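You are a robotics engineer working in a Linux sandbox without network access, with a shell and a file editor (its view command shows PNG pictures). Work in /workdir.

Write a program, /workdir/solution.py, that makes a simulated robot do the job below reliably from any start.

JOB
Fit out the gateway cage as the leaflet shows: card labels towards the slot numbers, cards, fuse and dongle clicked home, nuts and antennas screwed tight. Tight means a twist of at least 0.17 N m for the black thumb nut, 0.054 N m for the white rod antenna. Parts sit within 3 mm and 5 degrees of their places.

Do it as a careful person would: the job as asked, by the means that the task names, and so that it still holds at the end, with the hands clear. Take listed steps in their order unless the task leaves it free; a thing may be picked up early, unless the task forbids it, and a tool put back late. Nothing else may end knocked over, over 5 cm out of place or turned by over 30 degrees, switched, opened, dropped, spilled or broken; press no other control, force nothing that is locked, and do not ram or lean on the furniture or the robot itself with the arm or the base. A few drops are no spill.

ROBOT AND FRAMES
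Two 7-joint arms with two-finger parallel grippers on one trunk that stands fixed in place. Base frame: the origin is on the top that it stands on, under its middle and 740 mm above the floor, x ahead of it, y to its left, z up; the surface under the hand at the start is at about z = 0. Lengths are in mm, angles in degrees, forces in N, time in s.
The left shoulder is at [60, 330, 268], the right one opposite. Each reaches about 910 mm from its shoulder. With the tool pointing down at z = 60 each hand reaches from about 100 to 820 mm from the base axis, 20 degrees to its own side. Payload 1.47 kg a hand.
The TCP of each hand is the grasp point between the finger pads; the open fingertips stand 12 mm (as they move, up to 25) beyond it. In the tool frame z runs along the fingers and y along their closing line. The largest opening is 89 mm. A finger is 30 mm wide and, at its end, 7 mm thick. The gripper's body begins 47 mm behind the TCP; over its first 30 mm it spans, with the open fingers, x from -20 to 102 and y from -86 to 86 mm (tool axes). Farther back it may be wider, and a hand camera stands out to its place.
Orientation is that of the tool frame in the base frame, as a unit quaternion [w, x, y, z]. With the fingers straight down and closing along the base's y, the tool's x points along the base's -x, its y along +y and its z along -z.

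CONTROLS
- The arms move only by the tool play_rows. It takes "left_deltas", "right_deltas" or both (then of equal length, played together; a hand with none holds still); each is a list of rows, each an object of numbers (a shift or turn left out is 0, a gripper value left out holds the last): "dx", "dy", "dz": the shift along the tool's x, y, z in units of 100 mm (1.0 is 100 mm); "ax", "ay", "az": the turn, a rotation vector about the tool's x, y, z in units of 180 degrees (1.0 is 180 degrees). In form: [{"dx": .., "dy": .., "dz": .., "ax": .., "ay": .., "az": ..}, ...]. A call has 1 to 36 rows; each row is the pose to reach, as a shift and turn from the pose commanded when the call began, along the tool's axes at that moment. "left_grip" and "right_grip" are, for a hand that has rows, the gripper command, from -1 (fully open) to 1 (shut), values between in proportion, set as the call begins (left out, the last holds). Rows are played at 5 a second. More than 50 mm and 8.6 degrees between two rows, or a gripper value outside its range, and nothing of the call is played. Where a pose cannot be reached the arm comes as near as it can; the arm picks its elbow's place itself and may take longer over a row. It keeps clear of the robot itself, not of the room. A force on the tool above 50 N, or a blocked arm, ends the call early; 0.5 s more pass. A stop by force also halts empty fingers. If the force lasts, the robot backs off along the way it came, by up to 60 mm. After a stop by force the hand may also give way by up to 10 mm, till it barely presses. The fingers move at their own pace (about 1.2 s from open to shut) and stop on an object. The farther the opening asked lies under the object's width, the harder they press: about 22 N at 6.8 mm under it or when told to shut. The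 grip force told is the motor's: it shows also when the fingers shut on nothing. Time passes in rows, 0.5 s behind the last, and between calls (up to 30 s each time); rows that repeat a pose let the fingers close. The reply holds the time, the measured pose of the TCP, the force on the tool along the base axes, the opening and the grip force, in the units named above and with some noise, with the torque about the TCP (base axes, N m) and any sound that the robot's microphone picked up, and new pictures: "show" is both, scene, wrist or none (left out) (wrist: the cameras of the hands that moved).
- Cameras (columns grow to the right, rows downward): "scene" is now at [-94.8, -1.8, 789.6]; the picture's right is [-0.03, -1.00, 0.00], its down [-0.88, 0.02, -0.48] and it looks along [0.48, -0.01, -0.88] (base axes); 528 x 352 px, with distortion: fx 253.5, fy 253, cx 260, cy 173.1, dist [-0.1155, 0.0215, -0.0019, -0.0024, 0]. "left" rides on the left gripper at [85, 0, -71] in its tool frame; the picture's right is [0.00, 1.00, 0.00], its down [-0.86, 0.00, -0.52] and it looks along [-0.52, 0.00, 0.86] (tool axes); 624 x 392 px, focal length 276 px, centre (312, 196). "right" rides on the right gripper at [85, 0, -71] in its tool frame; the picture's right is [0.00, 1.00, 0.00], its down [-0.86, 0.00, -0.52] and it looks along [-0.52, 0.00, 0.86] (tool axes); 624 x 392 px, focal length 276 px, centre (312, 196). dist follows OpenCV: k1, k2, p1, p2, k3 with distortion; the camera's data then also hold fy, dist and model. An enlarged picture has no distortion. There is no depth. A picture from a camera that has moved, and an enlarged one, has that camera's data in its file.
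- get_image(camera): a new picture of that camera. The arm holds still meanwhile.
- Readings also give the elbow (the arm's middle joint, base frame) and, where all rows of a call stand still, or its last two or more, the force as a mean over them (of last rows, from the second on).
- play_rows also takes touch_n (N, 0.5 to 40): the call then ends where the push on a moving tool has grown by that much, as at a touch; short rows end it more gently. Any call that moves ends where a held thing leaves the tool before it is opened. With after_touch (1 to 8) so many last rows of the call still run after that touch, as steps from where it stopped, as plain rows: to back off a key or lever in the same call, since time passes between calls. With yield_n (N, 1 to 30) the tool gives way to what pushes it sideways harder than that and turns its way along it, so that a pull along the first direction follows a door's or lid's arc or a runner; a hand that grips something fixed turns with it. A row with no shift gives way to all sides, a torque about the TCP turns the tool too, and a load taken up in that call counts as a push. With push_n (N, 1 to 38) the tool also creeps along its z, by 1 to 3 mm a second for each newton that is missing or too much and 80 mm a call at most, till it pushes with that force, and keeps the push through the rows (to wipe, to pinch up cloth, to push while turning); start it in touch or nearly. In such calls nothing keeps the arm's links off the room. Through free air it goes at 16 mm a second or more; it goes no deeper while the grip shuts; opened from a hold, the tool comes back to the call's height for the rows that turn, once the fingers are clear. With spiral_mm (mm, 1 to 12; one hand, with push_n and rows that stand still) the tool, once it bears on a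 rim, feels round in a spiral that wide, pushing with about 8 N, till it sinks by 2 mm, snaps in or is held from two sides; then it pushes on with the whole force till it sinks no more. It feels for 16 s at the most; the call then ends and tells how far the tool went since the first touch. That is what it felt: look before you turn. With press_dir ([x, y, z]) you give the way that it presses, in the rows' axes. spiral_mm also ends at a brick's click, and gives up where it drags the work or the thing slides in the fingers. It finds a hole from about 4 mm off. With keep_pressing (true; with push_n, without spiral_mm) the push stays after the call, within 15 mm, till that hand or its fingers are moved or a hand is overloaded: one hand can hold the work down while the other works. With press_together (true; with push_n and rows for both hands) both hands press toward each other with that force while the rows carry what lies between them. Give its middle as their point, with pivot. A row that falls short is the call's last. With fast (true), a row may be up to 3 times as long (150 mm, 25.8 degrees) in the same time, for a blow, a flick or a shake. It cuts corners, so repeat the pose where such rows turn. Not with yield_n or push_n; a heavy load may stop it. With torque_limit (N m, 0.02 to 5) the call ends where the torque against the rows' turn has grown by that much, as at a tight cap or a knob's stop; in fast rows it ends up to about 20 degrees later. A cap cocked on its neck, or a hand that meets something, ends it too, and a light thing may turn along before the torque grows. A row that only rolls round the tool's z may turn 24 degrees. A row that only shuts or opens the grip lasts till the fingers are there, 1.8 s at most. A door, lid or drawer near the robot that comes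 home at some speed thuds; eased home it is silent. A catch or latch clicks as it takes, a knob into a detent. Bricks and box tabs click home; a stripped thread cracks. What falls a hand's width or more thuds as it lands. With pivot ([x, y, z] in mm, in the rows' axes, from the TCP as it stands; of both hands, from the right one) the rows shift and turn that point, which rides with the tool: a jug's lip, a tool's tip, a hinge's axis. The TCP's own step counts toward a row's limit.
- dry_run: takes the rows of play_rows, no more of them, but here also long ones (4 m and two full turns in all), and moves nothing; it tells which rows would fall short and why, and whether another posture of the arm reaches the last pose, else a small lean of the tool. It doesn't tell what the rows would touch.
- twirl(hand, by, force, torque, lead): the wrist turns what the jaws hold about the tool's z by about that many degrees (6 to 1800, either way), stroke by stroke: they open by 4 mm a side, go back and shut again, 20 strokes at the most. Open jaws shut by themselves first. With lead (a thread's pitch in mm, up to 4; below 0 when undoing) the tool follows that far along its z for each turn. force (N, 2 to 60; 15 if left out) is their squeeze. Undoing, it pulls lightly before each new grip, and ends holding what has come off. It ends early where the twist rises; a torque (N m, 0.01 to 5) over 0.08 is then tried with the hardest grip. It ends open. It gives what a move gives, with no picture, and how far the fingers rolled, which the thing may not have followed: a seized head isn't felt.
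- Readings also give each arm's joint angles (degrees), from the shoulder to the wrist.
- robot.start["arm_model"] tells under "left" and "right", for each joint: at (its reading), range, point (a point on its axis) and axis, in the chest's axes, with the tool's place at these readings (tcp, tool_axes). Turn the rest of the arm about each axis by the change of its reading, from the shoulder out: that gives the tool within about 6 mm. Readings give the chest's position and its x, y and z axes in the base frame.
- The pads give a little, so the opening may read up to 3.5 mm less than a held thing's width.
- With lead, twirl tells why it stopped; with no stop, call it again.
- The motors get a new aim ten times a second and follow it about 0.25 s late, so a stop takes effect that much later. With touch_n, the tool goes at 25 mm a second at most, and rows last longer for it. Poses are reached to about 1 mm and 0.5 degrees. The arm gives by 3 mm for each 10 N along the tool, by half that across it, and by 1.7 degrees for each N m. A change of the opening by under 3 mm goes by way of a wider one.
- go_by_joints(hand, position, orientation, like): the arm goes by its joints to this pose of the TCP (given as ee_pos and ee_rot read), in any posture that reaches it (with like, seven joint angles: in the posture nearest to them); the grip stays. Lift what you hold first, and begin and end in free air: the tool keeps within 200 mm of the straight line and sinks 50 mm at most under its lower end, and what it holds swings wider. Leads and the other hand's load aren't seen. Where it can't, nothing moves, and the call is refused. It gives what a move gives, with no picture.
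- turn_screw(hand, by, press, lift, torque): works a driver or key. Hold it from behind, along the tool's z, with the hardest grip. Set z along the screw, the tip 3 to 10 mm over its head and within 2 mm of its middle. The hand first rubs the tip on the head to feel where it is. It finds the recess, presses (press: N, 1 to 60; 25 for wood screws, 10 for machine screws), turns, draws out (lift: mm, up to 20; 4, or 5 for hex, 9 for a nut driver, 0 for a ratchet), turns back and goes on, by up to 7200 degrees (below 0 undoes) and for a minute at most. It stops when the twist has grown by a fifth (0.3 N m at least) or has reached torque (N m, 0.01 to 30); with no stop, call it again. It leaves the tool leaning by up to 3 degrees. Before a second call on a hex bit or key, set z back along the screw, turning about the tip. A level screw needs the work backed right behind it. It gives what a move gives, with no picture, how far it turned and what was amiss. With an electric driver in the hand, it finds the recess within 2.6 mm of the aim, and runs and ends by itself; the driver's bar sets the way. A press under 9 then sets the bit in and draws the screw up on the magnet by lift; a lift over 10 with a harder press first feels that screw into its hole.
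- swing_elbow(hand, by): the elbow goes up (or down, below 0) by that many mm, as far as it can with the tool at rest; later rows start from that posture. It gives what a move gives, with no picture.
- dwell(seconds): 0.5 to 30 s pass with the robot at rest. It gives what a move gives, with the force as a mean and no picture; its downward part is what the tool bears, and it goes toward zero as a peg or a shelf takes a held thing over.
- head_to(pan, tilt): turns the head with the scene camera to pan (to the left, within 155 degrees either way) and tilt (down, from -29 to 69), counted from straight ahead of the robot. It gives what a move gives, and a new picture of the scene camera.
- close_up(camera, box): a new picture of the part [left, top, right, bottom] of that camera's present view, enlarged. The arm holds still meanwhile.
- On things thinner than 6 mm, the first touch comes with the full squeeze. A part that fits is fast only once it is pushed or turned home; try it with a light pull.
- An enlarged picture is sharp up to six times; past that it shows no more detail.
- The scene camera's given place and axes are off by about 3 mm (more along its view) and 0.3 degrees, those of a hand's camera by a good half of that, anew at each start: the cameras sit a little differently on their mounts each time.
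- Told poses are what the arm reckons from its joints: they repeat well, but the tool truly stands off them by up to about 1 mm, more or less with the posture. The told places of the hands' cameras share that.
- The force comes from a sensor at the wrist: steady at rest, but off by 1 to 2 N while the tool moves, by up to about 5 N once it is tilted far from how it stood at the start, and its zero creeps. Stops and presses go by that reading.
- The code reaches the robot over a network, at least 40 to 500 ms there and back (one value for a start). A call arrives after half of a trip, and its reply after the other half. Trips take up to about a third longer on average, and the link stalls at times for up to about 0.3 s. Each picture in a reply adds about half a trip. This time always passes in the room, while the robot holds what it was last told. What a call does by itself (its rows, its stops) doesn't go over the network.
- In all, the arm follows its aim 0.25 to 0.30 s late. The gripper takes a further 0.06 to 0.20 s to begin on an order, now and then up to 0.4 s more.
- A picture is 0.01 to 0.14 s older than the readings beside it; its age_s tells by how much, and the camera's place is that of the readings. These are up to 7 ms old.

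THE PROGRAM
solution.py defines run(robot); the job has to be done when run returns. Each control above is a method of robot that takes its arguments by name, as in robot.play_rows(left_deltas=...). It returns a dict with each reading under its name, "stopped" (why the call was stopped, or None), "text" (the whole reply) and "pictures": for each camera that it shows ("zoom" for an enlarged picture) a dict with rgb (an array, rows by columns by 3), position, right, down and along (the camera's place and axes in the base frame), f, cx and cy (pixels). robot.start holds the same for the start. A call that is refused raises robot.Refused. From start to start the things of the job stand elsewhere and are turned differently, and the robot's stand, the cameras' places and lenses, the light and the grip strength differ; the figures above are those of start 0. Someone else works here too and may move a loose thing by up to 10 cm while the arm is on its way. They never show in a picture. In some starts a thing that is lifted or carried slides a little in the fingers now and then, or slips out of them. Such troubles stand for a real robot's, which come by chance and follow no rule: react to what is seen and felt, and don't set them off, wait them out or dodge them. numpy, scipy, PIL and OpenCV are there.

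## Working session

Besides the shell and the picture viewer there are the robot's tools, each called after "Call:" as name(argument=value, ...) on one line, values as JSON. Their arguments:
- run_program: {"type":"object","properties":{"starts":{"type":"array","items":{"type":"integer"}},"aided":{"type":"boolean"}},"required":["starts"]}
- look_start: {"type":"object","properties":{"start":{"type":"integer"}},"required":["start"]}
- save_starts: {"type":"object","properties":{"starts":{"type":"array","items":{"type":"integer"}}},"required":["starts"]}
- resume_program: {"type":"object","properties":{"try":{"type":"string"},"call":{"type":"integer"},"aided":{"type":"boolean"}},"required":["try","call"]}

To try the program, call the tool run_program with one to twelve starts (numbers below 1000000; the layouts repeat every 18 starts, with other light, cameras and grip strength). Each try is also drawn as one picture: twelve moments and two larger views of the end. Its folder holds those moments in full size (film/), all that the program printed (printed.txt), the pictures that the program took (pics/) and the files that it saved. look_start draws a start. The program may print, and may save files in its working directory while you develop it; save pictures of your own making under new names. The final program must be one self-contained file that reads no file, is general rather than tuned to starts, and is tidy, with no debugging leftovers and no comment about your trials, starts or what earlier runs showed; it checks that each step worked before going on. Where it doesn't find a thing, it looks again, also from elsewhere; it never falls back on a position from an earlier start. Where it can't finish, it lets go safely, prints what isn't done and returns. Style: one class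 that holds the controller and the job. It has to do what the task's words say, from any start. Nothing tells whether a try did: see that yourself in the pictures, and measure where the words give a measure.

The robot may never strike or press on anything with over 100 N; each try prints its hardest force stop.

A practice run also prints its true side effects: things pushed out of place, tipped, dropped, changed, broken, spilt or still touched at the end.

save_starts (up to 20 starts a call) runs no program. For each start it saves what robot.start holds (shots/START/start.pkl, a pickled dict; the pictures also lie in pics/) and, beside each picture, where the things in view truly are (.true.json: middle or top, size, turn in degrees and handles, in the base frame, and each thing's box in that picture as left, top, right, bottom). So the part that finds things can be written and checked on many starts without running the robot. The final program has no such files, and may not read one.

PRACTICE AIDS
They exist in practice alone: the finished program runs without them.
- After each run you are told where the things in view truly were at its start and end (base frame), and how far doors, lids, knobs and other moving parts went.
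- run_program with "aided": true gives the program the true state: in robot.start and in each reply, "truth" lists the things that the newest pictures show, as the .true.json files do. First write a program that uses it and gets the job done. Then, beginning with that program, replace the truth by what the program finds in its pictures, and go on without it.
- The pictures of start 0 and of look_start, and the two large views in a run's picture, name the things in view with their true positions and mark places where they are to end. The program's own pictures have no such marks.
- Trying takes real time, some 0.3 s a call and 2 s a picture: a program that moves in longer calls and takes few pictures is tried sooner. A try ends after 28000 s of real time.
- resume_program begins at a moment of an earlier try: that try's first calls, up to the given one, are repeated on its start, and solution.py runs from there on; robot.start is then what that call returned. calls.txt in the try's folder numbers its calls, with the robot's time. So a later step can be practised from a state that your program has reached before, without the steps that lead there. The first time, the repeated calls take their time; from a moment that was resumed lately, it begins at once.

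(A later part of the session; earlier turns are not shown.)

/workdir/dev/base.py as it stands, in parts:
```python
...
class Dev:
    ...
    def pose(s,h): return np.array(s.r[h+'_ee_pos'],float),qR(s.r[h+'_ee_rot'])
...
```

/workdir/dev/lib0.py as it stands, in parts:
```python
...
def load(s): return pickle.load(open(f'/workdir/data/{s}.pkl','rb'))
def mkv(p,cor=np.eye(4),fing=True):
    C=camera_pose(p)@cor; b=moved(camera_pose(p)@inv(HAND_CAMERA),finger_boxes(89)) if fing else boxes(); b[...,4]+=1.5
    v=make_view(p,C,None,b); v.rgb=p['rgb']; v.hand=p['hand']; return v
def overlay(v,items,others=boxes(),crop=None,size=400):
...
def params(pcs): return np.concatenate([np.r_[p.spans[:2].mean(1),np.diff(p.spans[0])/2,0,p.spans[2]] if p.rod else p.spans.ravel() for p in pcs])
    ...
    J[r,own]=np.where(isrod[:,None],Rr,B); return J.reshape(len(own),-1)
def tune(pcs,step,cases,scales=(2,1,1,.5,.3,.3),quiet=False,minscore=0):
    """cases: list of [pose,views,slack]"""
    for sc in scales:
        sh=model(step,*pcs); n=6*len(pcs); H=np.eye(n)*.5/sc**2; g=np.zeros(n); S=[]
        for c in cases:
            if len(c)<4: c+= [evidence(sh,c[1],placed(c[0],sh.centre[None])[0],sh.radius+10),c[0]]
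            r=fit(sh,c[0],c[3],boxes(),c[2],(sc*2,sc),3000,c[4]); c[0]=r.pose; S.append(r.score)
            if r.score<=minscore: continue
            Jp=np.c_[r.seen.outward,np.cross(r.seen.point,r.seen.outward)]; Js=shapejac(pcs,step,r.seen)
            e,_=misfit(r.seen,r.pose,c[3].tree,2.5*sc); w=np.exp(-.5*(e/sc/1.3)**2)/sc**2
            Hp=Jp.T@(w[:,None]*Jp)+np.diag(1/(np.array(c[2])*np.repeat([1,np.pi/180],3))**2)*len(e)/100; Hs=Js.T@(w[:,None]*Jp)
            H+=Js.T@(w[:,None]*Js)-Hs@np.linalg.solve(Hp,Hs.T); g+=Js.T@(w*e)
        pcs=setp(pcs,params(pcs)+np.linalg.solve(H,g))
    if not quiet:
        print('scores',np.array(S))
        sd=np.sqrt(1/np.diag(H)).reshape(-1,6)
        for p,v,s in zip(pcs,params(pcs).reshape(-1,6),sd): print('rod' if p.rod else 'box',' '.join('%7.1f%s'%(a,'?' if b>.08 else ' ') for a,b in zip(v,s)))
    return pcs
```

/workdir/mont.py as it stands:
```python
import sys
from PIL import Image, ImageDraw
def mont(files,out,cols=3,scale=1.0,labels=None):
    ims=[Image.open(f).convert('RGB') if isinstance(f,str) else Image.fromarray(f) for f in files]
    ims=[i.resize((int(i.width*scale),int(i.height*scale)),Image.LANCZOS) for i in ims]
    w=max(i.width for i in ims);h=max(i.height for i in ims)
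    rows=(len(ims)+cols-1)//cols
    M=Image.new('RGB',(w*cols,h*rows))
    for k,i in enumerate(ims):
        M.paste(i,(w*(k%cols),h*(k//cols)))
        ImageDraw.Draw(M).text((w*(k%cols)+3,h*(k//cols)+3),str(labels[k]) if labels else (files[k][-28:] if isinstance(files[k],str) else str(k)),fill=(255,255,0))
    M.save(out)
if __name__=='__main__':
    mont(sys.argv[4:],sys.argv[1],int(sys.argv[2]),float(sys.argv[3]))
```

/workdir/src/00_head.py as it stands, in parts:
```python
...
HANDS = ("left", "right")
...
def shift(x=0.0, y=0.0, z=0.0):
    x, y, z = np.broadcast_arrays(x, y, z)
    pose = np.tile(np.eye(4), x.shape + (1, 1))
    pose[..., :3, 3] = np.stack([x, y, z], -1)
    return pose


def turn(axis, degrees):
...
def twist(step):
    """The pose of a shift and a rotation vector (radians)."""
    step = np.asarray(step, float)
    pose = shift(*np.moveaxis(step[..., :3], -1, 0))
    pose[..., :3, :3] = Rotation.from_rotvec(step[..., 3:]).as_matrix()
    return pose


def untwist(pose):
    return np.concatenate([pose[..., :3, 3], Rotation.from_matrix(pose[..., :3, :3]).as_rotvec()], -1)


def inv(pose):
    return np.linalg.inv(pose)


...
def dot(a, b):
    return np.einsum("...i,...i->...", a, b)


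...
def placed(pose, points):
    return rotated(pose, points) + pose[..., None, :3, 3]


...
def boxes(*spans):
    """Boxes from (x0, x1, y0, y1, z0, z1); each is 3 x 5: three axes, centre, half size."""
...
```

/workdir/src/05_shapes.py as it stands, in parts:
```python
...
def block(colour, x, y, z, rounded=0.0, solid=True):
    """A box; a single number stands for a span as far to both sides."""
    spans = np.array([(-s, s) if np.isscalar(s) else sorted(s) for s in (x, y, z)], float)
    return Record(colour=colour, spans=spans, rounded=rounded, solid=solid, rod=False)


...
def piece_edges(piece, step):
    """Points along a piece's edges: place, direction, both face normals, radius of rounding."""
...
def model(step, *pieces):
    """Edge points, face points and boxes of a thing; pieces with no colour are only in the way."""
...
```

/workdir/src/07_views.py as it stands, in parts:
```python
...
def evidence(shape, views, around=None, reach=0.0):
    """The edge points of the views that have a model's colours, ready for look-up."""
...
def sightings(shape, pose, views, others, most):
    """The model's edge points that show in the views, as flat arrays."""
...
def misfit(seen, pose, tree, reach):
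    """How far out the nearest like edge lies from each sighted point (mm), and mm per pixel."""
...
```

View /workdir/start0/pics/000_scene.png

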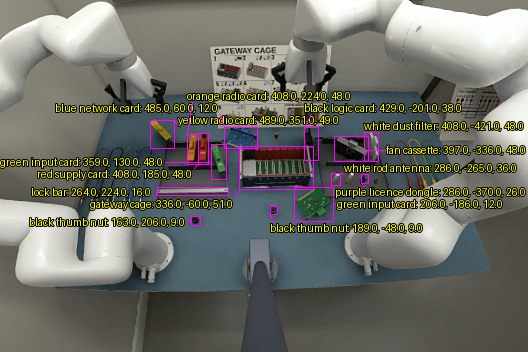

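```bash
cd /workdir/dev && cat > t3.py <<'E'
from lib0 import *
import json
TT={}
for s in range(18):
    D=load(s); TT[s]=D['truth']
pickle.dump(TT,open('/workdir/data/truth.pkl','wb'))
ab={'gateway cage':'CAGE','fan cassette':'fan','white dust filter':'filt','red supply card':'red','green input card':'grn','yellow radio card':'yel','black logic card':'blk','blue network card':'blu','orange radio card':'org','lock bar':'bar','black thumb nut':'nut','purple licence dongle':'dng','white rod antenna':'ant'}
for s in range(18):
    print(s,' '.join('%s(%d,%d,%d|%d%s)'%(ab.get(t['name'],t['name'][-4:]),*t['centre'],t['yaw'],'/%d'%t['tilt'] if t['tilt']>2 else '') for t in sorted(TT[s],key=lambda t:t['name']) if t['tilt']>2 or 'cage' in t['name'] or 'bar' in t['name']))
print({t['name']:t['size'] for t in TT[2]})
E
python t3.py
```

```text
0 blk(429,-201,38|-89/31) blu(485,60,12|-25/90) CAGE(336,-60,51|-90) grn(206,-186,12|167/90) grn(359,130,48|-73/3) bar(264,224,16|-90)
1 blk(233,-561,15|-81/75) rier(359,-300,7|178/90) CAGE(336,-160,51|-90) grn(202,-285,8|-81/81) grn(109,124,8|-25/81) bar(264,125,16|-90) red(458,-47,12|-130/90) yel(414,311,10|92/81)
2 blk(436,-269,8|-104/81) CAGE(272,-163,51|93) grn(190,-483,9|-167/79) bar(264,125,16|-90) org(470,-109,8|116/81) red(132,61,8|53/81) yel(644,118,8|-21/81)
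3 blk(357,-582,12|-95/90) blu(411,30,48|88/3) CAGE(303,-186,51|-97) grn(534,213,8|-172/81) bar(264,125,16|-90) red(474,-92,14|-145/95) yel(174,171,8|-179/81)
4 blk(448,-223,11|-168/89) blu(609,117,8|-19/81) CAGE(336,-160,51|-90) grn(229,-514,17|129/84) bar(264,125,16|-90) org(202,-166,8|-175/81) dng(290,-470,27|-90/11) yel(204,207,17|122/102)
5 blk(219,-348,12|-176/91) blu(476,-126,8|-177/81) CAGE(324,-143,51|-87) grn(270,-614,12|90/91) grn(154,137,8|23/81) bar(264,125,16|-90) yel(117,66,21|-134/80)
6 blk(42,-470,8|-164/81) CAGE(286,-210,51|-90) grn(138,94,9|167/79) bar(214,75,16|-90) org(153,-119,8|178/81) red(434,-96,11|-50/81)
7 blk(571,-277,8|-155/81) CAGE(336,40,51|-90) grn(467,112,8|48/81) grn(202,140,8|-16/81) bar(264,325,16|-90) red(208,280,16|156/99) yel(365,467,12|93/90)
8 blk(263,-504,15|-90/87) rier(513,-428,7|92/90) CAGE(319,-71,51|79) grn(290,-297,19|2/71) grn(593,217,8|5/81) bar(264,225,16|-90) ant(329,-257,10|-88/90) yel(327,159,42|176/30)
9 blk(217,-114,8|-16/81) blu(246,35,20|180/83) CAGE(336,-160,51|-90) grn(453,-161,8|177/81) bar(264,125,16|-90) org(626,118,8|-1/81)
10 blu(179,-24,8|155/81) CAGE(336,-60,51|-90) grn(66,-179,8|165/81) grn(405,364,11|87/81) bar(264,225,16|-90) org(483,-123,8|-164/81) red(417,269,28|167/70) yel(199,174,12|-160/90)
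11 blk(153,-164,12|136/90) blu(281,291,44|-17/26) CAGE(247,28,51|-3) grn(434,-123,8|-80/81) grn(455,81,8|0/81) bar(214,275,16|-90) yel(603,275,8|-33/81)
12 blu(223,52,8|171/81) CAGE(336,-60,51|-90) grn(530,-317,12|26/90) grn(417,419,10|80/78) bar(264,225,16|-90) org(474,-13,8|162/81) yel(205,269,12|-171/90)
13 blk(153,-28,8|-162/81) CAGE(336,240,51|-90) grn(178,136,8|-116/81) grn(122,454,8|12/81) bar(264,525,16|-90) red(480,189,8|151/81) yel(434,589,28|5/112)
14 blk(474,-105,17|72/92) CAGE(305,-44,51|-78) grn(419,-320,24|-174/64) bar(253,234,16|-90)
15 blk(223,38,8|-160/81) blu(251,234,8|176/81) CAGE(366,125,51|-88) grn(195,-252,12|-110/91) grn(476,195,8|16/81) bar(264,425,16|-90) red(147,480,8|5/81) yel(391,316,29|-32/81)
16 blk(233,-389,13|175/83) blu(320,-38,12|-103/90) CAGE(305,-196,51|151) grn(499,-242,8|180/81) bar(264,125,16|-90) yel(183,172,12|118/90)
17 blk(445,-400,48|11/3) blu(197,178,14|-157/80) CAGE(296,-162,51|-81) grn(454,-257,8|-102/81) bar(264,125,16|-90) org(461,-163,8|-153/81) yel(554,279,8|74/81)
{'gateway cage': [236.0, 124.0, 102.0], 'white dust filter': [9.0, 100.0, 88.0], 'fan cassette': [23.0, 112.0, 88.0], 'lock bar': [243.0, 14.0, 9.0], 'red supply card': [23.0, 112.0, 88.0], 'green input card': [23.0, 112.0, 88.0], 'yellow radio card': [23.0, 112.0, 88.0], 'black logic card': [23.0, 112.0, 88.0], 'blue network card': [23.0, 112.0, 88.0], 'orange radio card': [23.0, 112.0, 88.0], 'black thumb nut': [24.0, 24.0, 17.0], 'brown fuse carrier': [14.0, 14.0, 34.0], 'purple licence dongle': [9.0, 18.0, 44.0], 'white rod antenna': [13.0, 13.0, 64.0]}
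```

```bash
cd /workdir/dev && cat > t4.py <<'E'
from lib0 import *
D=load(2)
ims=[];L=[]
seen=set()
for p in D['close']:
    if p['tag'][0] in seen: continue
    seen.add(p['tag'][0]); ims.append(p['rgb'][:,116:508]);L.append(p['tag'][0])
ims.append(D['cal'][0]['rgb'][:,116:508]);L.append('cage')
mont(ims,'/workdir/v/a.png',5,.8,L)
E
python t4.py
```

```text
(no output)
```

View /workdir/v/a.png

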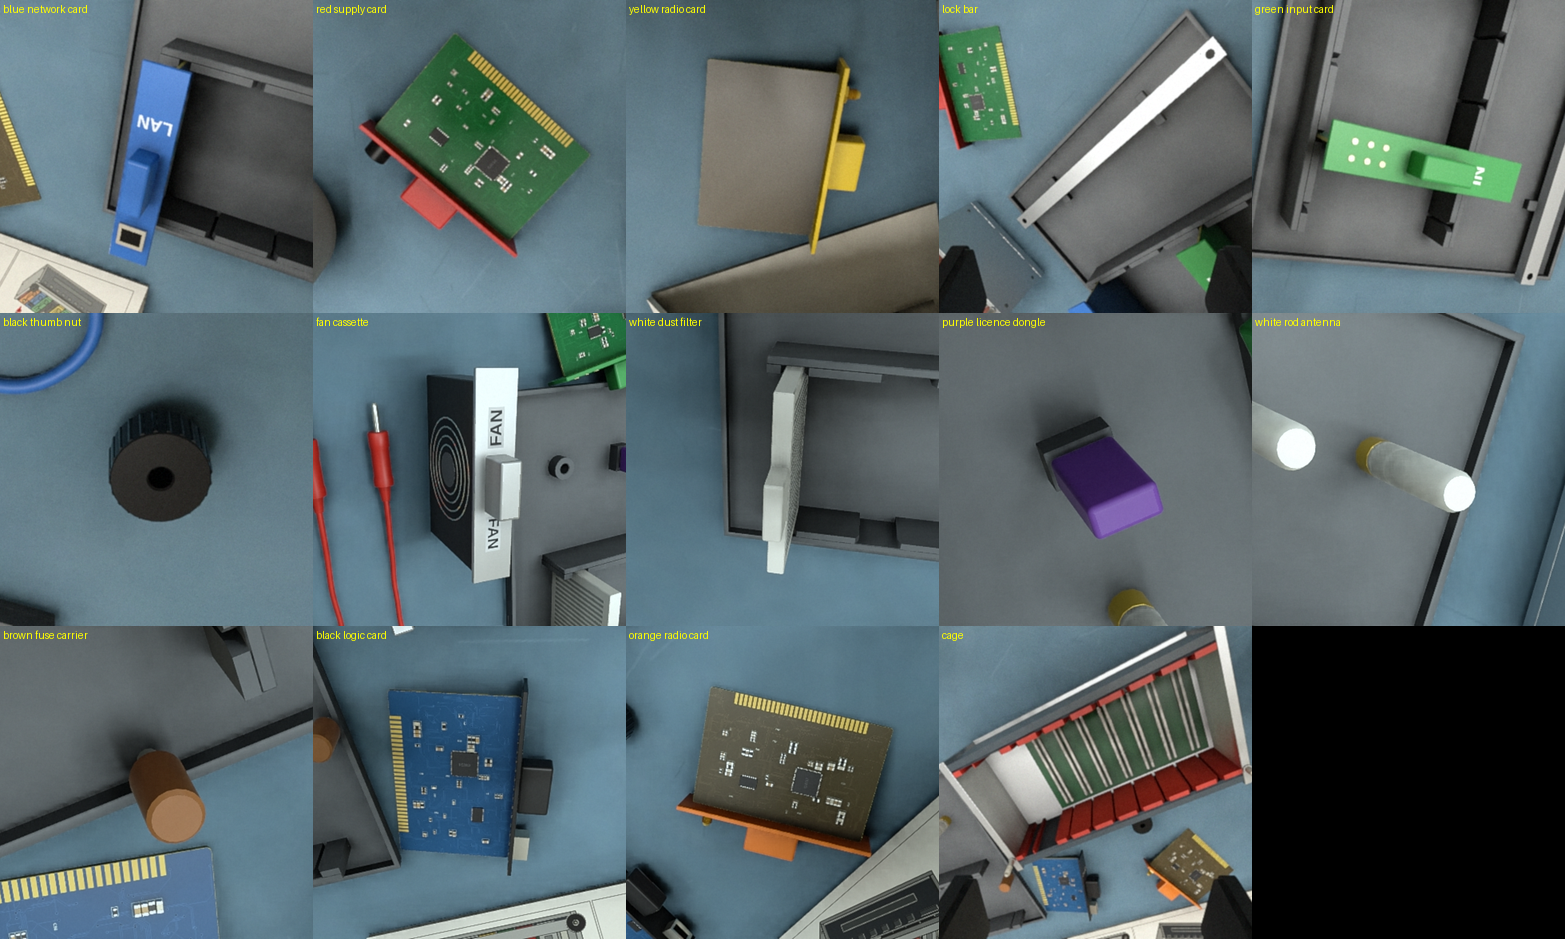

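```bash
cd /workdir/dev && cat > t4.py <<'E'
from lib0 import *
D=load(1)
ims=[(255*(p['rgb']/255.)**.7).astype(np.uint8) for p in D['cal'][:4]]
mont(ims,'/workdir/v/a.png',2,1.4)
E
python t4.py; ls ../runs/00[3-8]*/pics | head -80 | tr '\n' ' ' | cut -c1-600
```

```text
../runs/003_start0/pics: 000_left.json 000_left.png 000_right.json 000_right.png 000_scene.json 000_scene.png 001_left.json 001_left.png 001_right.json 001_right.png 001_scene.json 001_scene.png 002_scene.json 002_scene.png 003_zoom.json 003_zoom.png 004_zoom.json 004_zoom.png 005_zoom.json 005_zoom.png 006_zoom.json 006_zoom.png 007_zoom.json 007_zoom.png 008_zoom.json 008_zoom.png  ../runs/004_start0/pics: 000_left.json 000_left.png 000_right.json 000_right.png 000_scene.json 000_scene.png 002_right.json 002_right.png  ../runs/005_start0/pics: 000_left.json 000_left.png 000_right.json 000_ri
```

View /workdir/v/a.png

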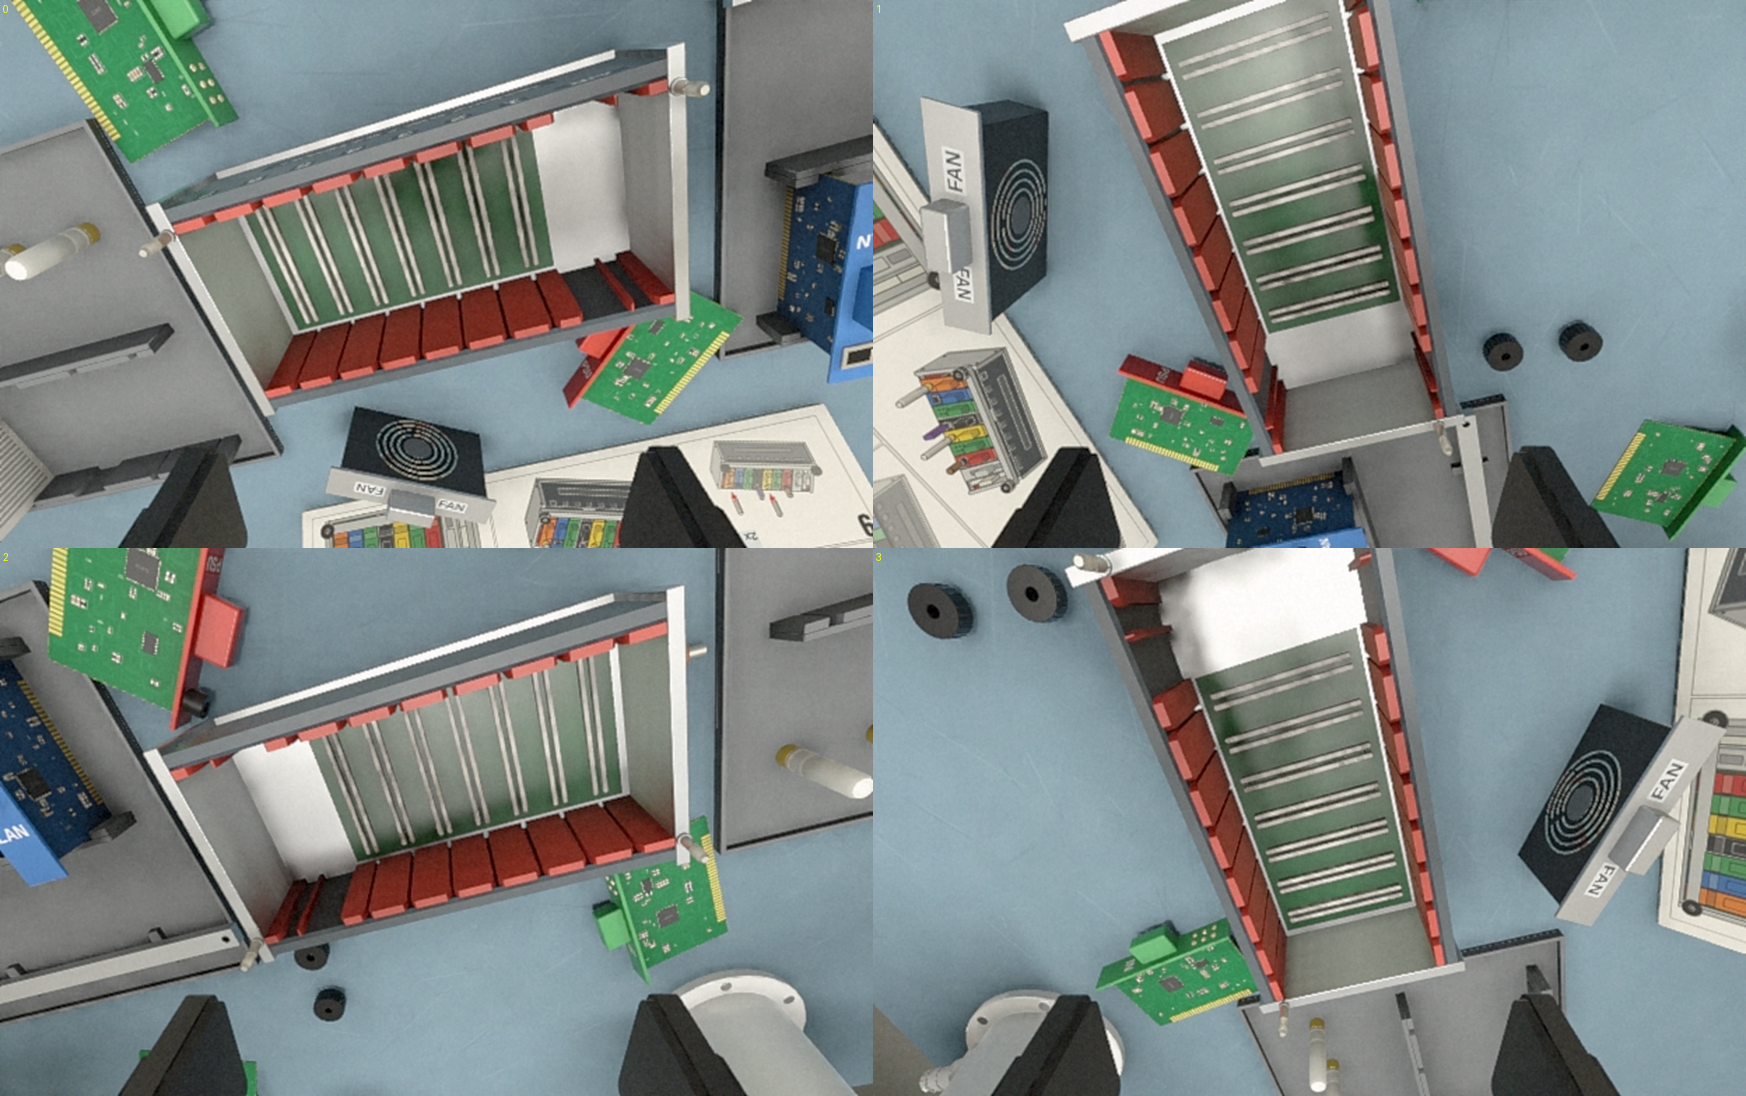

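```bash
cd /workdir && python - <<'E'
s=open('src/07_views.py').read()
s+='''

def mount_error(shape, pose, proof, others, slack):
    """How a camera truly sits against its told place, from its views of one thing all round."""
    stiffness = np.diag(1 / (np.array([*slack, 2, 2, 2, 0.3, 0.3, 0.3]) * np.tile(np.repeat([1, np.pi / 180], 3), 2)) ** 2)
    seen = sightings(shape, pose, proof.views, others, 4000)
    told, total = seen.camera, np.zeros(12)
    point, outward = (dot((inv(told) @ pose)[:, :3], np.column_stack([rows, np.full(len(rows), one)])[:, None])
                      for rows, one in ((seen.point, 1), (seen.outward, 0)))
    slopes = np.column_stack([seen.outward, np.cross(seen.point, seen.outward), -outward, -np.cross(point, outward)])
    for scale in np.repeat([2, 1, 0.5, 0.3], 5):
        seen.camera = told @ twist(total[6:])
        error, pixel = misfit(seen, pose @ twist(total[:6]), proof.tree, 2.5 * scale)
        width = np.maximum(scale, 0.5 * pixel)
        weight = 0.2 * np.exp(-0.5 * (error / (1.3 * width)) ** 2) / width ** 2
        total += np.linalg.solve(slopes.T @ (weight[:, None] * slopes) + stiffness,
                                 slopes.T @ (weight * error) - stiffness @ total)
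    return twist(total[6:]), pose @ twist(total[:6])
'''
open('src/07_views.py','w').write(s)
E
cd dev && cat > t5.py <<'E'
from lib0 import *
pcs=[block(A,(s*110,s*116),62,(0,80)) for s in(-1,1)]+[block(A,110,(s*50,s*57),(3,80)) for s in(-1,1)]+[rod(A,3,(80,102),s*113,-48) for s in(-1,1)]
pcs+=[block(A,110,62,(0,3)),block(A,(-62,106),46,(3,5))]
pcs+=[block(A,(x+3.2,x+20.8),(s*46,s*50),(77,78)) for s in(-1,1) for x in range(-50,90,24)]
pcs+=[block(A,(x+s*1.2,x+s*3.5),39,(5,12)) for s in(-1,1) for x in range(-50,100,24)]
TT=pickle.load(open('/workdir/data/truth.pkl','rb'))
cases=[];info=[]
SL=(5,5,.7,.15,.15,3)
for s in (1,2,4,5,7,8,9,10,11,12):
    D=load(s); t=[t for t in TT[s] if 'cage' in t['name']][0]
    for h in HANDS:
        V=[mkv(p) for p in D['cal'] if p['hand']==h]
        for v in V: v.told=v.pose; v.image=None
        cases.append([shift(*t['centre'][:2],0)@turn(Z,t['yaw']),V,SL]); info.append((s,h))
for it in range(3):
    sh=model(3,*pcs)
    for c,i in zip(cases,info):
        for v in c[1]: v.pose=v.told; v.eye=v.pose[:3,3]
        t0=time.time(); cor,c[0]=mount_error(sh,c[0],evidence(sh,c[1]),boxes(),SL)
        for v in c[1]: v.pose=v.told@cor; v.eye=v.pose[:3,3]
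        if it==2: print(i,untwist(cor)*[1,1,1,57,57,57],c[0][:3,3],round(time.time()-t0,2))
    pcs=tune(pcs,3,cases,scales=[(1.5,1,.6),(1,.5,.4),(.4,.3,.3)][it],quiet=it<2)
pickle.dump(pcs,open('/tmp/cage.pkl','wb'))
sh=model(2,*pcs)
mont([overlay(v,[(sh,cases[2][0])],size=560) for v in cases[2][1][:2]],'/workdir/v/a.png',2,1)
E
time python t5.py
```

```text
(1, 'left') [ 2.76  1.11  1.55  0.56 -0.32 -0.32] [ 334.05 -154.97    0.27] 0.17
(1, 'right') [ 2.04  1.49  1.56  0.53 -0.42 -0.33] [ 334.67 -170.46    0.24] 0.19
(2, 'left') [ 1.21  3.19  1.68  0.57 -0.27 -0.2 ] [ 272.66 -155.35   -0.08] 0.2
(2, 'right') [ 1.52  2.91 -0.58  0.68 -0.32 -0.3 ] [ 273.6  -165.2    -0.78] 0.22
(4, 'left') [ 3.95  1.66 -1.27  0.32 -0.42 -0.41] [ 335.24 -154.79   -0.64] 0.21
(4, 'right') [-3.73  3.47  0.6   0.56  0.53  0.47] [ 334.17 -171.18   -0.75] 0.18
(5, 'left') [ 3.85  1.91  2.79  0.39 -0.4  -0.42] [ 322.64 -146.85    0.48] 0.17
(5, 'right') [ 4.48  1.22  2.23  0.43 -0.43 -0.5 ] [ 322.35 -134.95    0.45] 0.16
(7, 'left') [ 1.52  3.05  3.76  0.8  -0.42 -0.32] [334.73  45.32   1.  ] 0.18
(7, 'right') [-0.95  3.89  3.21  0.8   0.17  0.2 ] [334.23  43.24   0.53] 0.18
(8, 'left') [-3.17  2.55  2.42  0.74  0.36  0.38] [322.48 -64.74   0.38] 0.21
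(8, 'right') [-2.4   1.9   0.19  0.39  0.41  0.33] [319.11 -75.99  -0.44] 0.19
(9, 'left') [ 2.06  1.22  2.41  0.3  -0.31 -0.26] [ 333.96 -170.66    0.21] 0.2
(9, 'right') [ 9.06  2.23 -1.33  0.4  -1.23 -1.08] [ 334.21 -159.87   -0.26] 0.19
(10, 'left') [ 4.51 -3.13 -1.58 -0.37 -0.66 -0.56] [334.67 -69.32   0.04] 0.18
(10, 'right') [-1.74  3.27  1.25  0.69  0.28  0.25] [334.91 -72.65  -0.29] 0.2
(11, 'left') [ 3.09  2.74  2.54  0.49 -0.68 -0.59] [255.7   27.19   0.31] 0.2
(11, 'right') [-2.27  0.62  0.28  0.53  0.45  0.36] [250.09  26.76   0.3 ] 0.17
(12, 'left') [-0.61  3.66  3.27  0.72  0.05  0.11] [335.   -55.99   0.17] 0.2
(12, 'right') [-0.65  2.07  2.03  0.71  0.07  0.06] [335.29 -50.77  -0.56] 0.22
scores [0.41 0.38 0.33 0.41 0.43 0.34 0.34 0.49 0.42 0.4  0.35 0.43 0.39 0.29 0.26 0.42 0.37 0.33 0.39 0.45]
box   -60.4    -53.8    -59.7     63.2     10.6     78.0?
box   167.9    174.6    -58.7     62.4?    -2.2     78.3 
box   -61.1    168.6?   -55.8    -48.3      2.3     78.9 
box   -55.5?   167.5?    51.4     58.8      2.6     79.0 
rod   -56.6    -45.4      2.3      0.0?    81.1?   100.4?
rod   171.2?   -45.7      2.4      0.0?    77.9?   100.5?
box   -53.2    164.8    -59.5     62.6      5.0?     5.2 
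box    -7.0    164.1    -44.9     48.1      4.4?     3.7 
box     9.8?    24.6?   -48.4    -44.3     78.2?    78.3 
box    33.4?    48.6?   -48.4    -44.3     78.0?    78.2 
box    57.1?    73.3?   -48.4    -44.2     78.1?    78.2 
box    80.6?    96.0?   -48.4    -44.2     77.8?    78.0 
box   104.9?   121.9?   -48.2    -44.0     77.9?    77.9?
box   127.0?   145.5?   -49.4?   -45.0     79.5?    79.3?
box     9.7?    25.1?    47.3     51.4     78.4?    78.5 
box    33.3     48.4?    47.3     51.5     78.3?    78.5 
box    57.0?    72.8?    47.3     51.5     78.3?    78.4 
box    80.5?    97.0?    47.3     51.5     78.2?    78.3 
box   104.5?   120.8?    47.2     51.5     78.2?    78.2?
box   126.0?   144.6?    46.0?    51.1?    79.7?    79.6?
box     2.2      2.2    -38.4?    39.9?     3.9?    15.7 
box    26.2     27.1    -37.8?    40.6?     6.6?    13.1 
box    50.1     50.1    -39.9?    40.6?     8.0?    14.8 
box    74.0     74.0    -40.7?    41.6?     8.5     14.4 
box    98.3    100.5    -39.6     42.5?     8.4     13.6 
box   123.3    126.6    -39.5     42.8?     4.4?    12.6?
box   145.1    146.2    -39.6?    42.8?    14.2     17.3 
box     7.8     10.5    -39.4?    40.0?     9.3?    16.2 
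box    30.6     33.9    -38.5?    41.8      5.2?    10.7 
box    55.5     58.3    -37.3?    40.3?     3.6?    15.4 
box    79.8     82.4    -39.4     40.9?     3.3?    14.3 
box   103.5    105.5    -39.9?    42.4?     4.2?    11.9 
box   129.0?   129.4?   -39.4?    42.4?     2.3?    12.1?
box   151.3    151.9    -39.2?    41.8?     4.4?    15.7 
real	1m24.106s
user	1m42.120s
sys	0m0.640s
```

View /workdir/v/a.png

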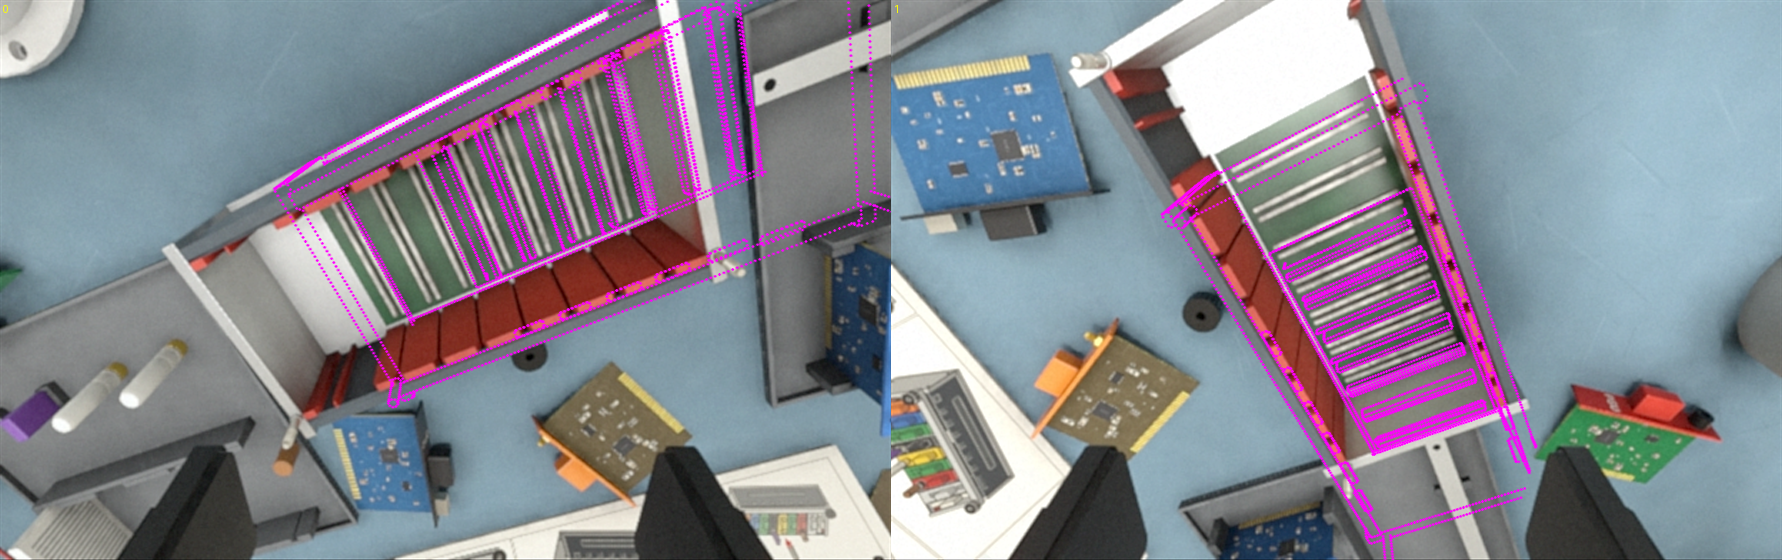

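```bash
cd /workdir/dev && python - <<'E'
s=open('lib0.py').read()
s=s.replace("g+=Js.T@(w*e)","g+=Js.T@(w*e)-Hs@np.linalg.solve(Hp,Jp.T@(w*e))").replace("H=np.eye(n)*.5/sc**2","H=np.eye(n)*(3+len(cases)*.3)/sc**2")
s=s.replace("for p,v,s in zip(pcs,params(pcs).reshape(-1,6),sd): print(","for p,v,s in list(zip(pcs,params(pcs).reshape(-1,6),sd))[:show]: print(").replace("minscore=0)","minscore=0,show=99)")
open('lib0.py','w').write(s)
E
export OPENBLAS_NUM_THREADS=1; sed -i 's/for s in (1,2,4,5,7,8,9,10,11,12)/for s in (1,2,4,5,8,11)/; s/size=560/size=430/' t5.py; time python t5.py
```

```text
(1, 'left') [ 2.69  0.43  1.38  0.4  -0.31 -0.32] [ 335.2  -160.03    0.92] 0.18
(1, 'right') [ 2.68  1.16  1.56  0.48 -0.55 -0.45] [ 335.78 -160.05    0.75] 0.17
(2, 'left') [ 1.54  2.44  1.73  0.43 -0.35 -0.21] [ 271.91 -162.48    0.13] 0.14
(2, 'right') [ 2.13  1.71 -0.58  0.45 -0.46 -0.32] [ 272.26 -162.87   -0.46] 0.16
(4, 'left') [ 3.88  1.04 -1.26  0.19 -0.4  -0.43] [ 336.38 -159.83   -0.07] 0.16
(4, 'right') [-4.94  4.33  0.27  0.78  0.75  0.58] [ 335.6  -159.6    -0.15] 0.17
(5, 'left') [ 3.61  1.77  2.79  0.36 -0.37 -0.4 ] [ 323.5  -142.44    0.96] 0.15
(5, 'right') [ 4.44  0.87  1.97  0.33 -0.44 -0.45] [ 323.99 -142.79    1.06] 0.2
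(8, 'left') [-3.81  2.09  2.37  0.66  0.49  0.45] [319.98 -71.47   0.85] 0.23
(8, 'right') [-1.55  1.57  0.25  0.34  0.25  0.19] [318.92 -70.71  -0.17] 0.23
(11, 'left') [ 1.7   2.07  2.51  0.35 -0.4  -0.31] [246.32  28.82   0.77] 0.24
(11, 'right') [-1.77  0.84  0.15  0.6   0.35  0.31] [246.08  28.19   0.51] 0.24
scores [0.73 0.73 0.74 0.72 0.74 0.66 0.75 0.73 0.69 0.7  0.72 0.72]
box  -116.3   -109.7    -60.9     60.9      1.2     77.9 
box   110.9    117.6    -61.0     61.1      1.2     76.9 
box  -109.8    110.9    -57.3    -49.9      1.9     78.2 
box  -109.7    111.2?    49.9     57.4      2.1     78.3 
rod  -112.4    -46.3      2.3      0.0?    79.6?   102.5 
rod   113.7    -46.3      2.1      0.0?    79.9?   101.6 
box  -110.2    111.3    -60.8     60.8      0.9?     0.5 
box   -64.0    109.3    -46.3     46.5      3.4?     3.9 
box   -46.7    -29.2    -50.0    -45.8     77.9     78.0 
box   -23.0     -5.4    -50.0    -45.8     77.9     77.9 
box     0.7     18.3    -50.2?   -45.8     77.7?    77.8 
box    24.5     42.0    -50.0    -45.8     77.6     77.7 
box    48.1     65.6    -50.2?   -45.8     77.4     77.5?
box    72.0     89.5    -50.2?   -45.8     77.1?    77.1 
box   -46.6?   -29.2     45.8     50.1     78.0?    78.0 
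box   -23.1     -5.4     45.8     50.1     78.0     77.9 
box     0.7     18.2     45.8     50.0     77.8?    78.0 
box    24.3     41.9     45.8     50.1     77.9?    77.7 
box    48.2     65.6     45.8     50.0     77.7?    77.8 
box    71.9     89.4?    45.8     50.1     77.6?    77.7 
box   -54.1    -51.4    -40.3?    40.6      4.0?    10.1 
box   -29.8    -27.0    -39.6?    40.4?     9.5     10.2 
box    -5.7     -2.6    -40.5     40.6?    10.1     10.1 
box    18.6     21.7    -40.7     40.4?    10.1      9.9 
box    42.9     46.0    -40.6?    40.5?     9.2      9.5 
box    67.3     70.5    -40.7     40.3?     9.0      8.9 
box    91.6     95.0    -40.7     40.5?     8.8      8.6 
box   -48.0    -46.1    -38.5?    38.7?     8.6     11.6 
box   -24.8    -22.1    -38.2     38.3      9.1?    15.9 
box    -1.2      1.6    -38.3     38.1      4.8?    15.8 
box    22.7     25.4    -38.8?    38.0      6.5     15.8 
box    46.6     49.2    -38.6     38.2      5.0?    15.6 
box    70.6     72.8    -40.2?    38.3      8.3     15.4 
box    95.0     97.0    -39.7     38.9      8.2     14.5 
real	0m50.239s
user	0m49.690s
sys	0m0.415s
```

View /workdir/v/a.png

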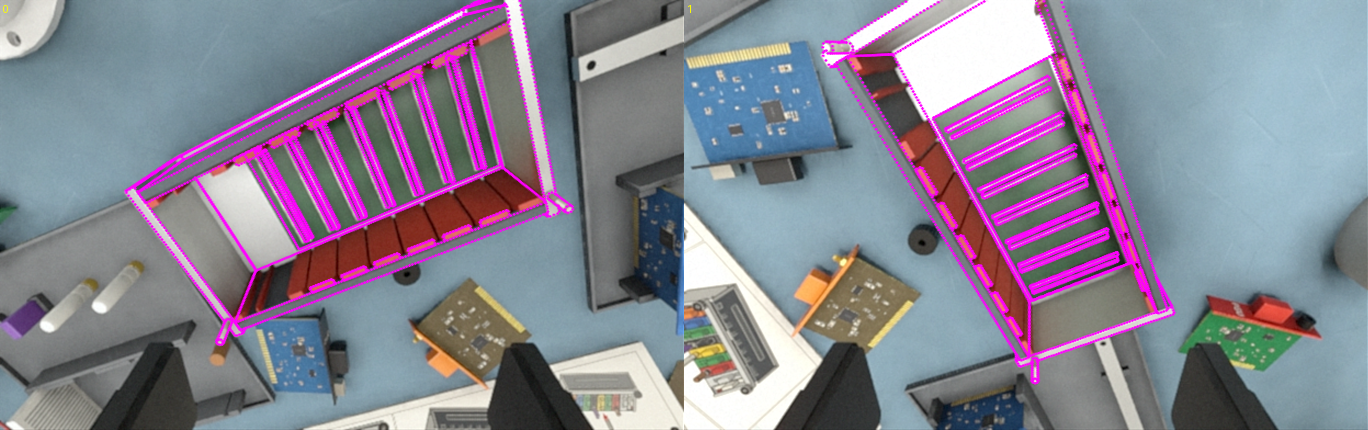

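```bash
cd /workdir/dev && cat >> lib0.py <<'E'
def ptune(make,P,step,cases,scales=(1.5,1,.6,.4,.3,.25,.25),minscore=0,quiet=False):
    """P: dict of shared parameters"""
    P=dict(P);K=list(P)
    for sc in scales:
        pcs=make(Record(**P)); sh=model(step,*pcs); x0=params(pcs)
        M=np.array([(params(make(Record(**{**P,k:P[k]+.01})))-x0)/.01 for k in K]).T
        H=np.eye(len(K))*1/sc**2; g=np.zeros(len(K)); S=[]
        for c in cases:
            if len(c)<4: c+= [evidence(sh,c[1],placed(c[0],sh.centre[None])[0],sh.radius+10),c[0]]
            r=fit(sh,c[0],c[3],boxes(),c[2],(sc*2,sc),3000,c[4]); c[0]=r.pose; S.append(r.score)
            if r.score<=minscore: continue
            Jp=np.c_[r.seen.outward,np.cross(r.seen.point,r.seen.outward)]; Js=shapejac(pcs,step,r.seen,sh)@M
            e,_=misfit(r.seen,r.pose,c[3].tree,2.5*sc); w=np.exp(-.5*(e/sc/1.3)**2)/sc**2
            Hp=Jp.T@(w[:,None]*Jp)+np.diag(1/(np.array(c[2])*np.repeat([1,np.pi/180],3))**2)*len(e)/100; Hs=Js.T@(w[:,None]*Jp)
            H+=Js.T@(w[:,None]*Js)-Hs@np.linalg.solve(Hp,Hs.T); g+=Js.T@(w*e)-Hs@np.linalg.solve(Hp,Jp.T@(w*e))
        for k,d in zip(K,1.3*np.linalg.solve(H,g)): P[k]+=d
    if not quiet:
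        print('n',len(S),'scores',np.percentile(S,[0,25,50,75,100]),' '.join('%s=%.2f%s'%(k,P[k],'?' if s>.05 else '') for k,s in zip(K,np.sqrt(np.diag(np.linalg.inv(H))))))
    return P
def shapejac(pcs,step,seen,sh):
    if not hasattr(sh,'own'): sh.own=np.concatenate([np.full(len(list(piece_edges(p,step))),i) for i,p in enumerate(pcs) if p.colour])
    own=sh.own[seen.index]; e=sh.edges; J=np.zeros((len(own),len(pcs),6)); m=seen.outward; r=np.arange(len(own))
    fa,fb=e.face_a[seen.index],e.face_b[seen.index]; isrod=np.array([p.rod for p in pcs])[own]; f=fa+fb
    B=np.stack([m*(f<-.5),m*(f>.5)],-1).reshape(-1,6)
    Rr=np.c_[m[:,0],m[:,1],np.where(fa.any(1),dot(fb,m),1),0*r,m[:,2]*(fa[:,2]<-.5),m[:,2]*(fa[:,2]>.5)]
    J[r,own]=np.where(isrod[:,None],Rr,B); return J.reshape(len(own),-1)
TT=pickle.load(open('/workdir/data/truth.pkl','rb'))
DEG=np.array([1,1,1,57.3,57.3,57.3])
E
sed -i '1i import os; os.environ["OPENBLAS_NUM_THREADS"]="1"' lib0.py
cat > t5.py <<'E'
from lib0 import *
def make(p):
    pcs=[block(A,(s*p.si,s*p.so),p.sy,(p.z0,p.sz)) for s in(-1,1)]+[block(A,p.si,(s*p.wi,s*p.wo),(p.bz,p.wz)) for s in(-1,1)]+[rod(A,p.r,(p.sz,p.rz),s*p.rx,p.ry) for s in(-1,1)]
    pcs+=[block(A,p.si,p.by,(p.bz-1,p.bz)),block(A,(p.p0,p.p1),p.py,(p.pz-1,p.pz))]
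    pcs+=[block(A,(p.s1+x+p.g,p.s1+x+24-p.g),(s*p.gy,s*p.wi),(77,78)) for s in(-1,1) for x in range(0,140,24)]
    pcs+=[block(A,(p.s1+x+s*p.ci,p.s1+x+s*p.co),p.cy,(p.cz-1,p.cz)) for s in(-1,1) for x in range(0,150,24)]
    return pcs
P=dict(si=111,so=118,sy=62,z0=0,sz=78,wi=50.5,wo=58,bz=2,wz=78,r=2.3,rz=102,rx=114.5,ry=-47,by=62,p0=-64,p1=109,py=46.5,pz=4,s1=-50,g=3.2,gy=46.3,ci=1,co=4,cy=40,cz=12)
cases=[];info=[]
for s in (1,2,4,5,8,11):
    D=load(s); t=[t for t in TT[s] if 'cage' in t['name']][0]
    for p in D['cal']:
        v=mkv(p); v.image=None
        cases.append([shift(*t['centre'][:2],0)@turn(Z,t['yaw']),[v],(9,9,9,3,3,3)]); info.append((s,p['hand']))
P=ptune(make,P,3,cases)
for c,i in list(zip(cases,info))[:24]: print(i,untwist(inv(c[4])@c[0])*DEG)
sh=model(2,*make(Record(**P)))
c=cases[8]
mont([overlay(c[1][0],[(sh,c[0])],crop=(placed(c[0],np.array([q]))[0],45),size=450) for q in ([-100,-30,78],[100,-30,78],[0,0,10])],'/workdir/v/a.png',3,1)
E
time python t5.py
```

```text
n 48 scores [0.58 0.81 0.82 0.83 0.85] si=111.65 so=118.49 sy=61.21 z0=1.56 sz=76.37 wi=50.24 wo=57.69 bz=1.62 wz=78.25 r=2.33 rz=101.57 rx=113.95 ry=-46.72 by=61.19 p0=-64.54 p1=109.11 py=46.47 pz=4.33 s1=-50.97 g=3.07 gy=46.12 ci=1.59 co=4.22 cy=38.59 cz=15.60
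(1, 'left') [ 1.67  0.6   1.22  0.47 -0.07  0.14]
(1, 'left') [-0.73  0.03  1.62 -0.56 -0.24  0.13]
(1, 'left') [-1.32 -2.17  1.27 -0.65  0.06  0.14]
(1, 'left') [ 1.27 -1.42  1.61  0.39 -0.16  0.13]
(1, 'right') [ 0.2   1.09  0.85  0.52  0.13 -0.04]
(1, 'right') [ 1.42  0.69  1.45  0.73 -0.2  -0.05]
(1, 'right') [-0.08 -1.49  0.92 -0.62 -0.13 -0.03]
(1, 'right') [-0.85 -0.97  1.29 -0.77 -0.24 -0.05]
(2, 'left') [ 1.04  0.15 -0.31 -0.45 -0.11  0.02]
(2, 'left') [ 0.7   1.04  0.19  0.41 -0.11  0.03]
(2, 'left') [ 0.51  0.05 -0.2   0.54  0.13  0.08]
(2, 'left') [ 0.74 -1.09  0.33 -0.49 -0.24  0.04]
(2, 'right') [ 0.55 -2.14 -2.54 -0.5   0.16  0.18]
(2, 'right') [-1.25  1.54 -2.13  1.37 -0.18  0.12]
(2, 'right') [ 0.4   1.41 -2.24  0.58 -0.05  0.2 ]
(2, 'right') [ 1.93  0.58 -2.1   0.7  -0.05  0.2 ]
(4, 'left') [ 2.01  1.42 -2.9   0.42  0.22  0.09]
(4, 'left') [ 2.05  1.45 -2.42 -0.74 -0.33  0.08]
(4, 'left') [-2.   -0.62 -2.66 -0.35 -0.2   0.08]
(4, 'left') [ 0.63 -0.55 -2.1   0.82  0.06  0.05]
(4, 'right') [-1.8   0.17 -2.2   0.51  0.14  0.07]
(4, 'right') [ 0.42 -0.3  -2.04 -1.17 -0.09 -0.07]
(4, 'right') [ 0.95 -0.99 -2.13 -0.55 -0.1   0.11]
(4, 'right') [-0.82  0.12 -1.99  1.25 -0.26 -0.05]
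real	0m18.071s
user	0m17.769s
sys	0m0.296s
```

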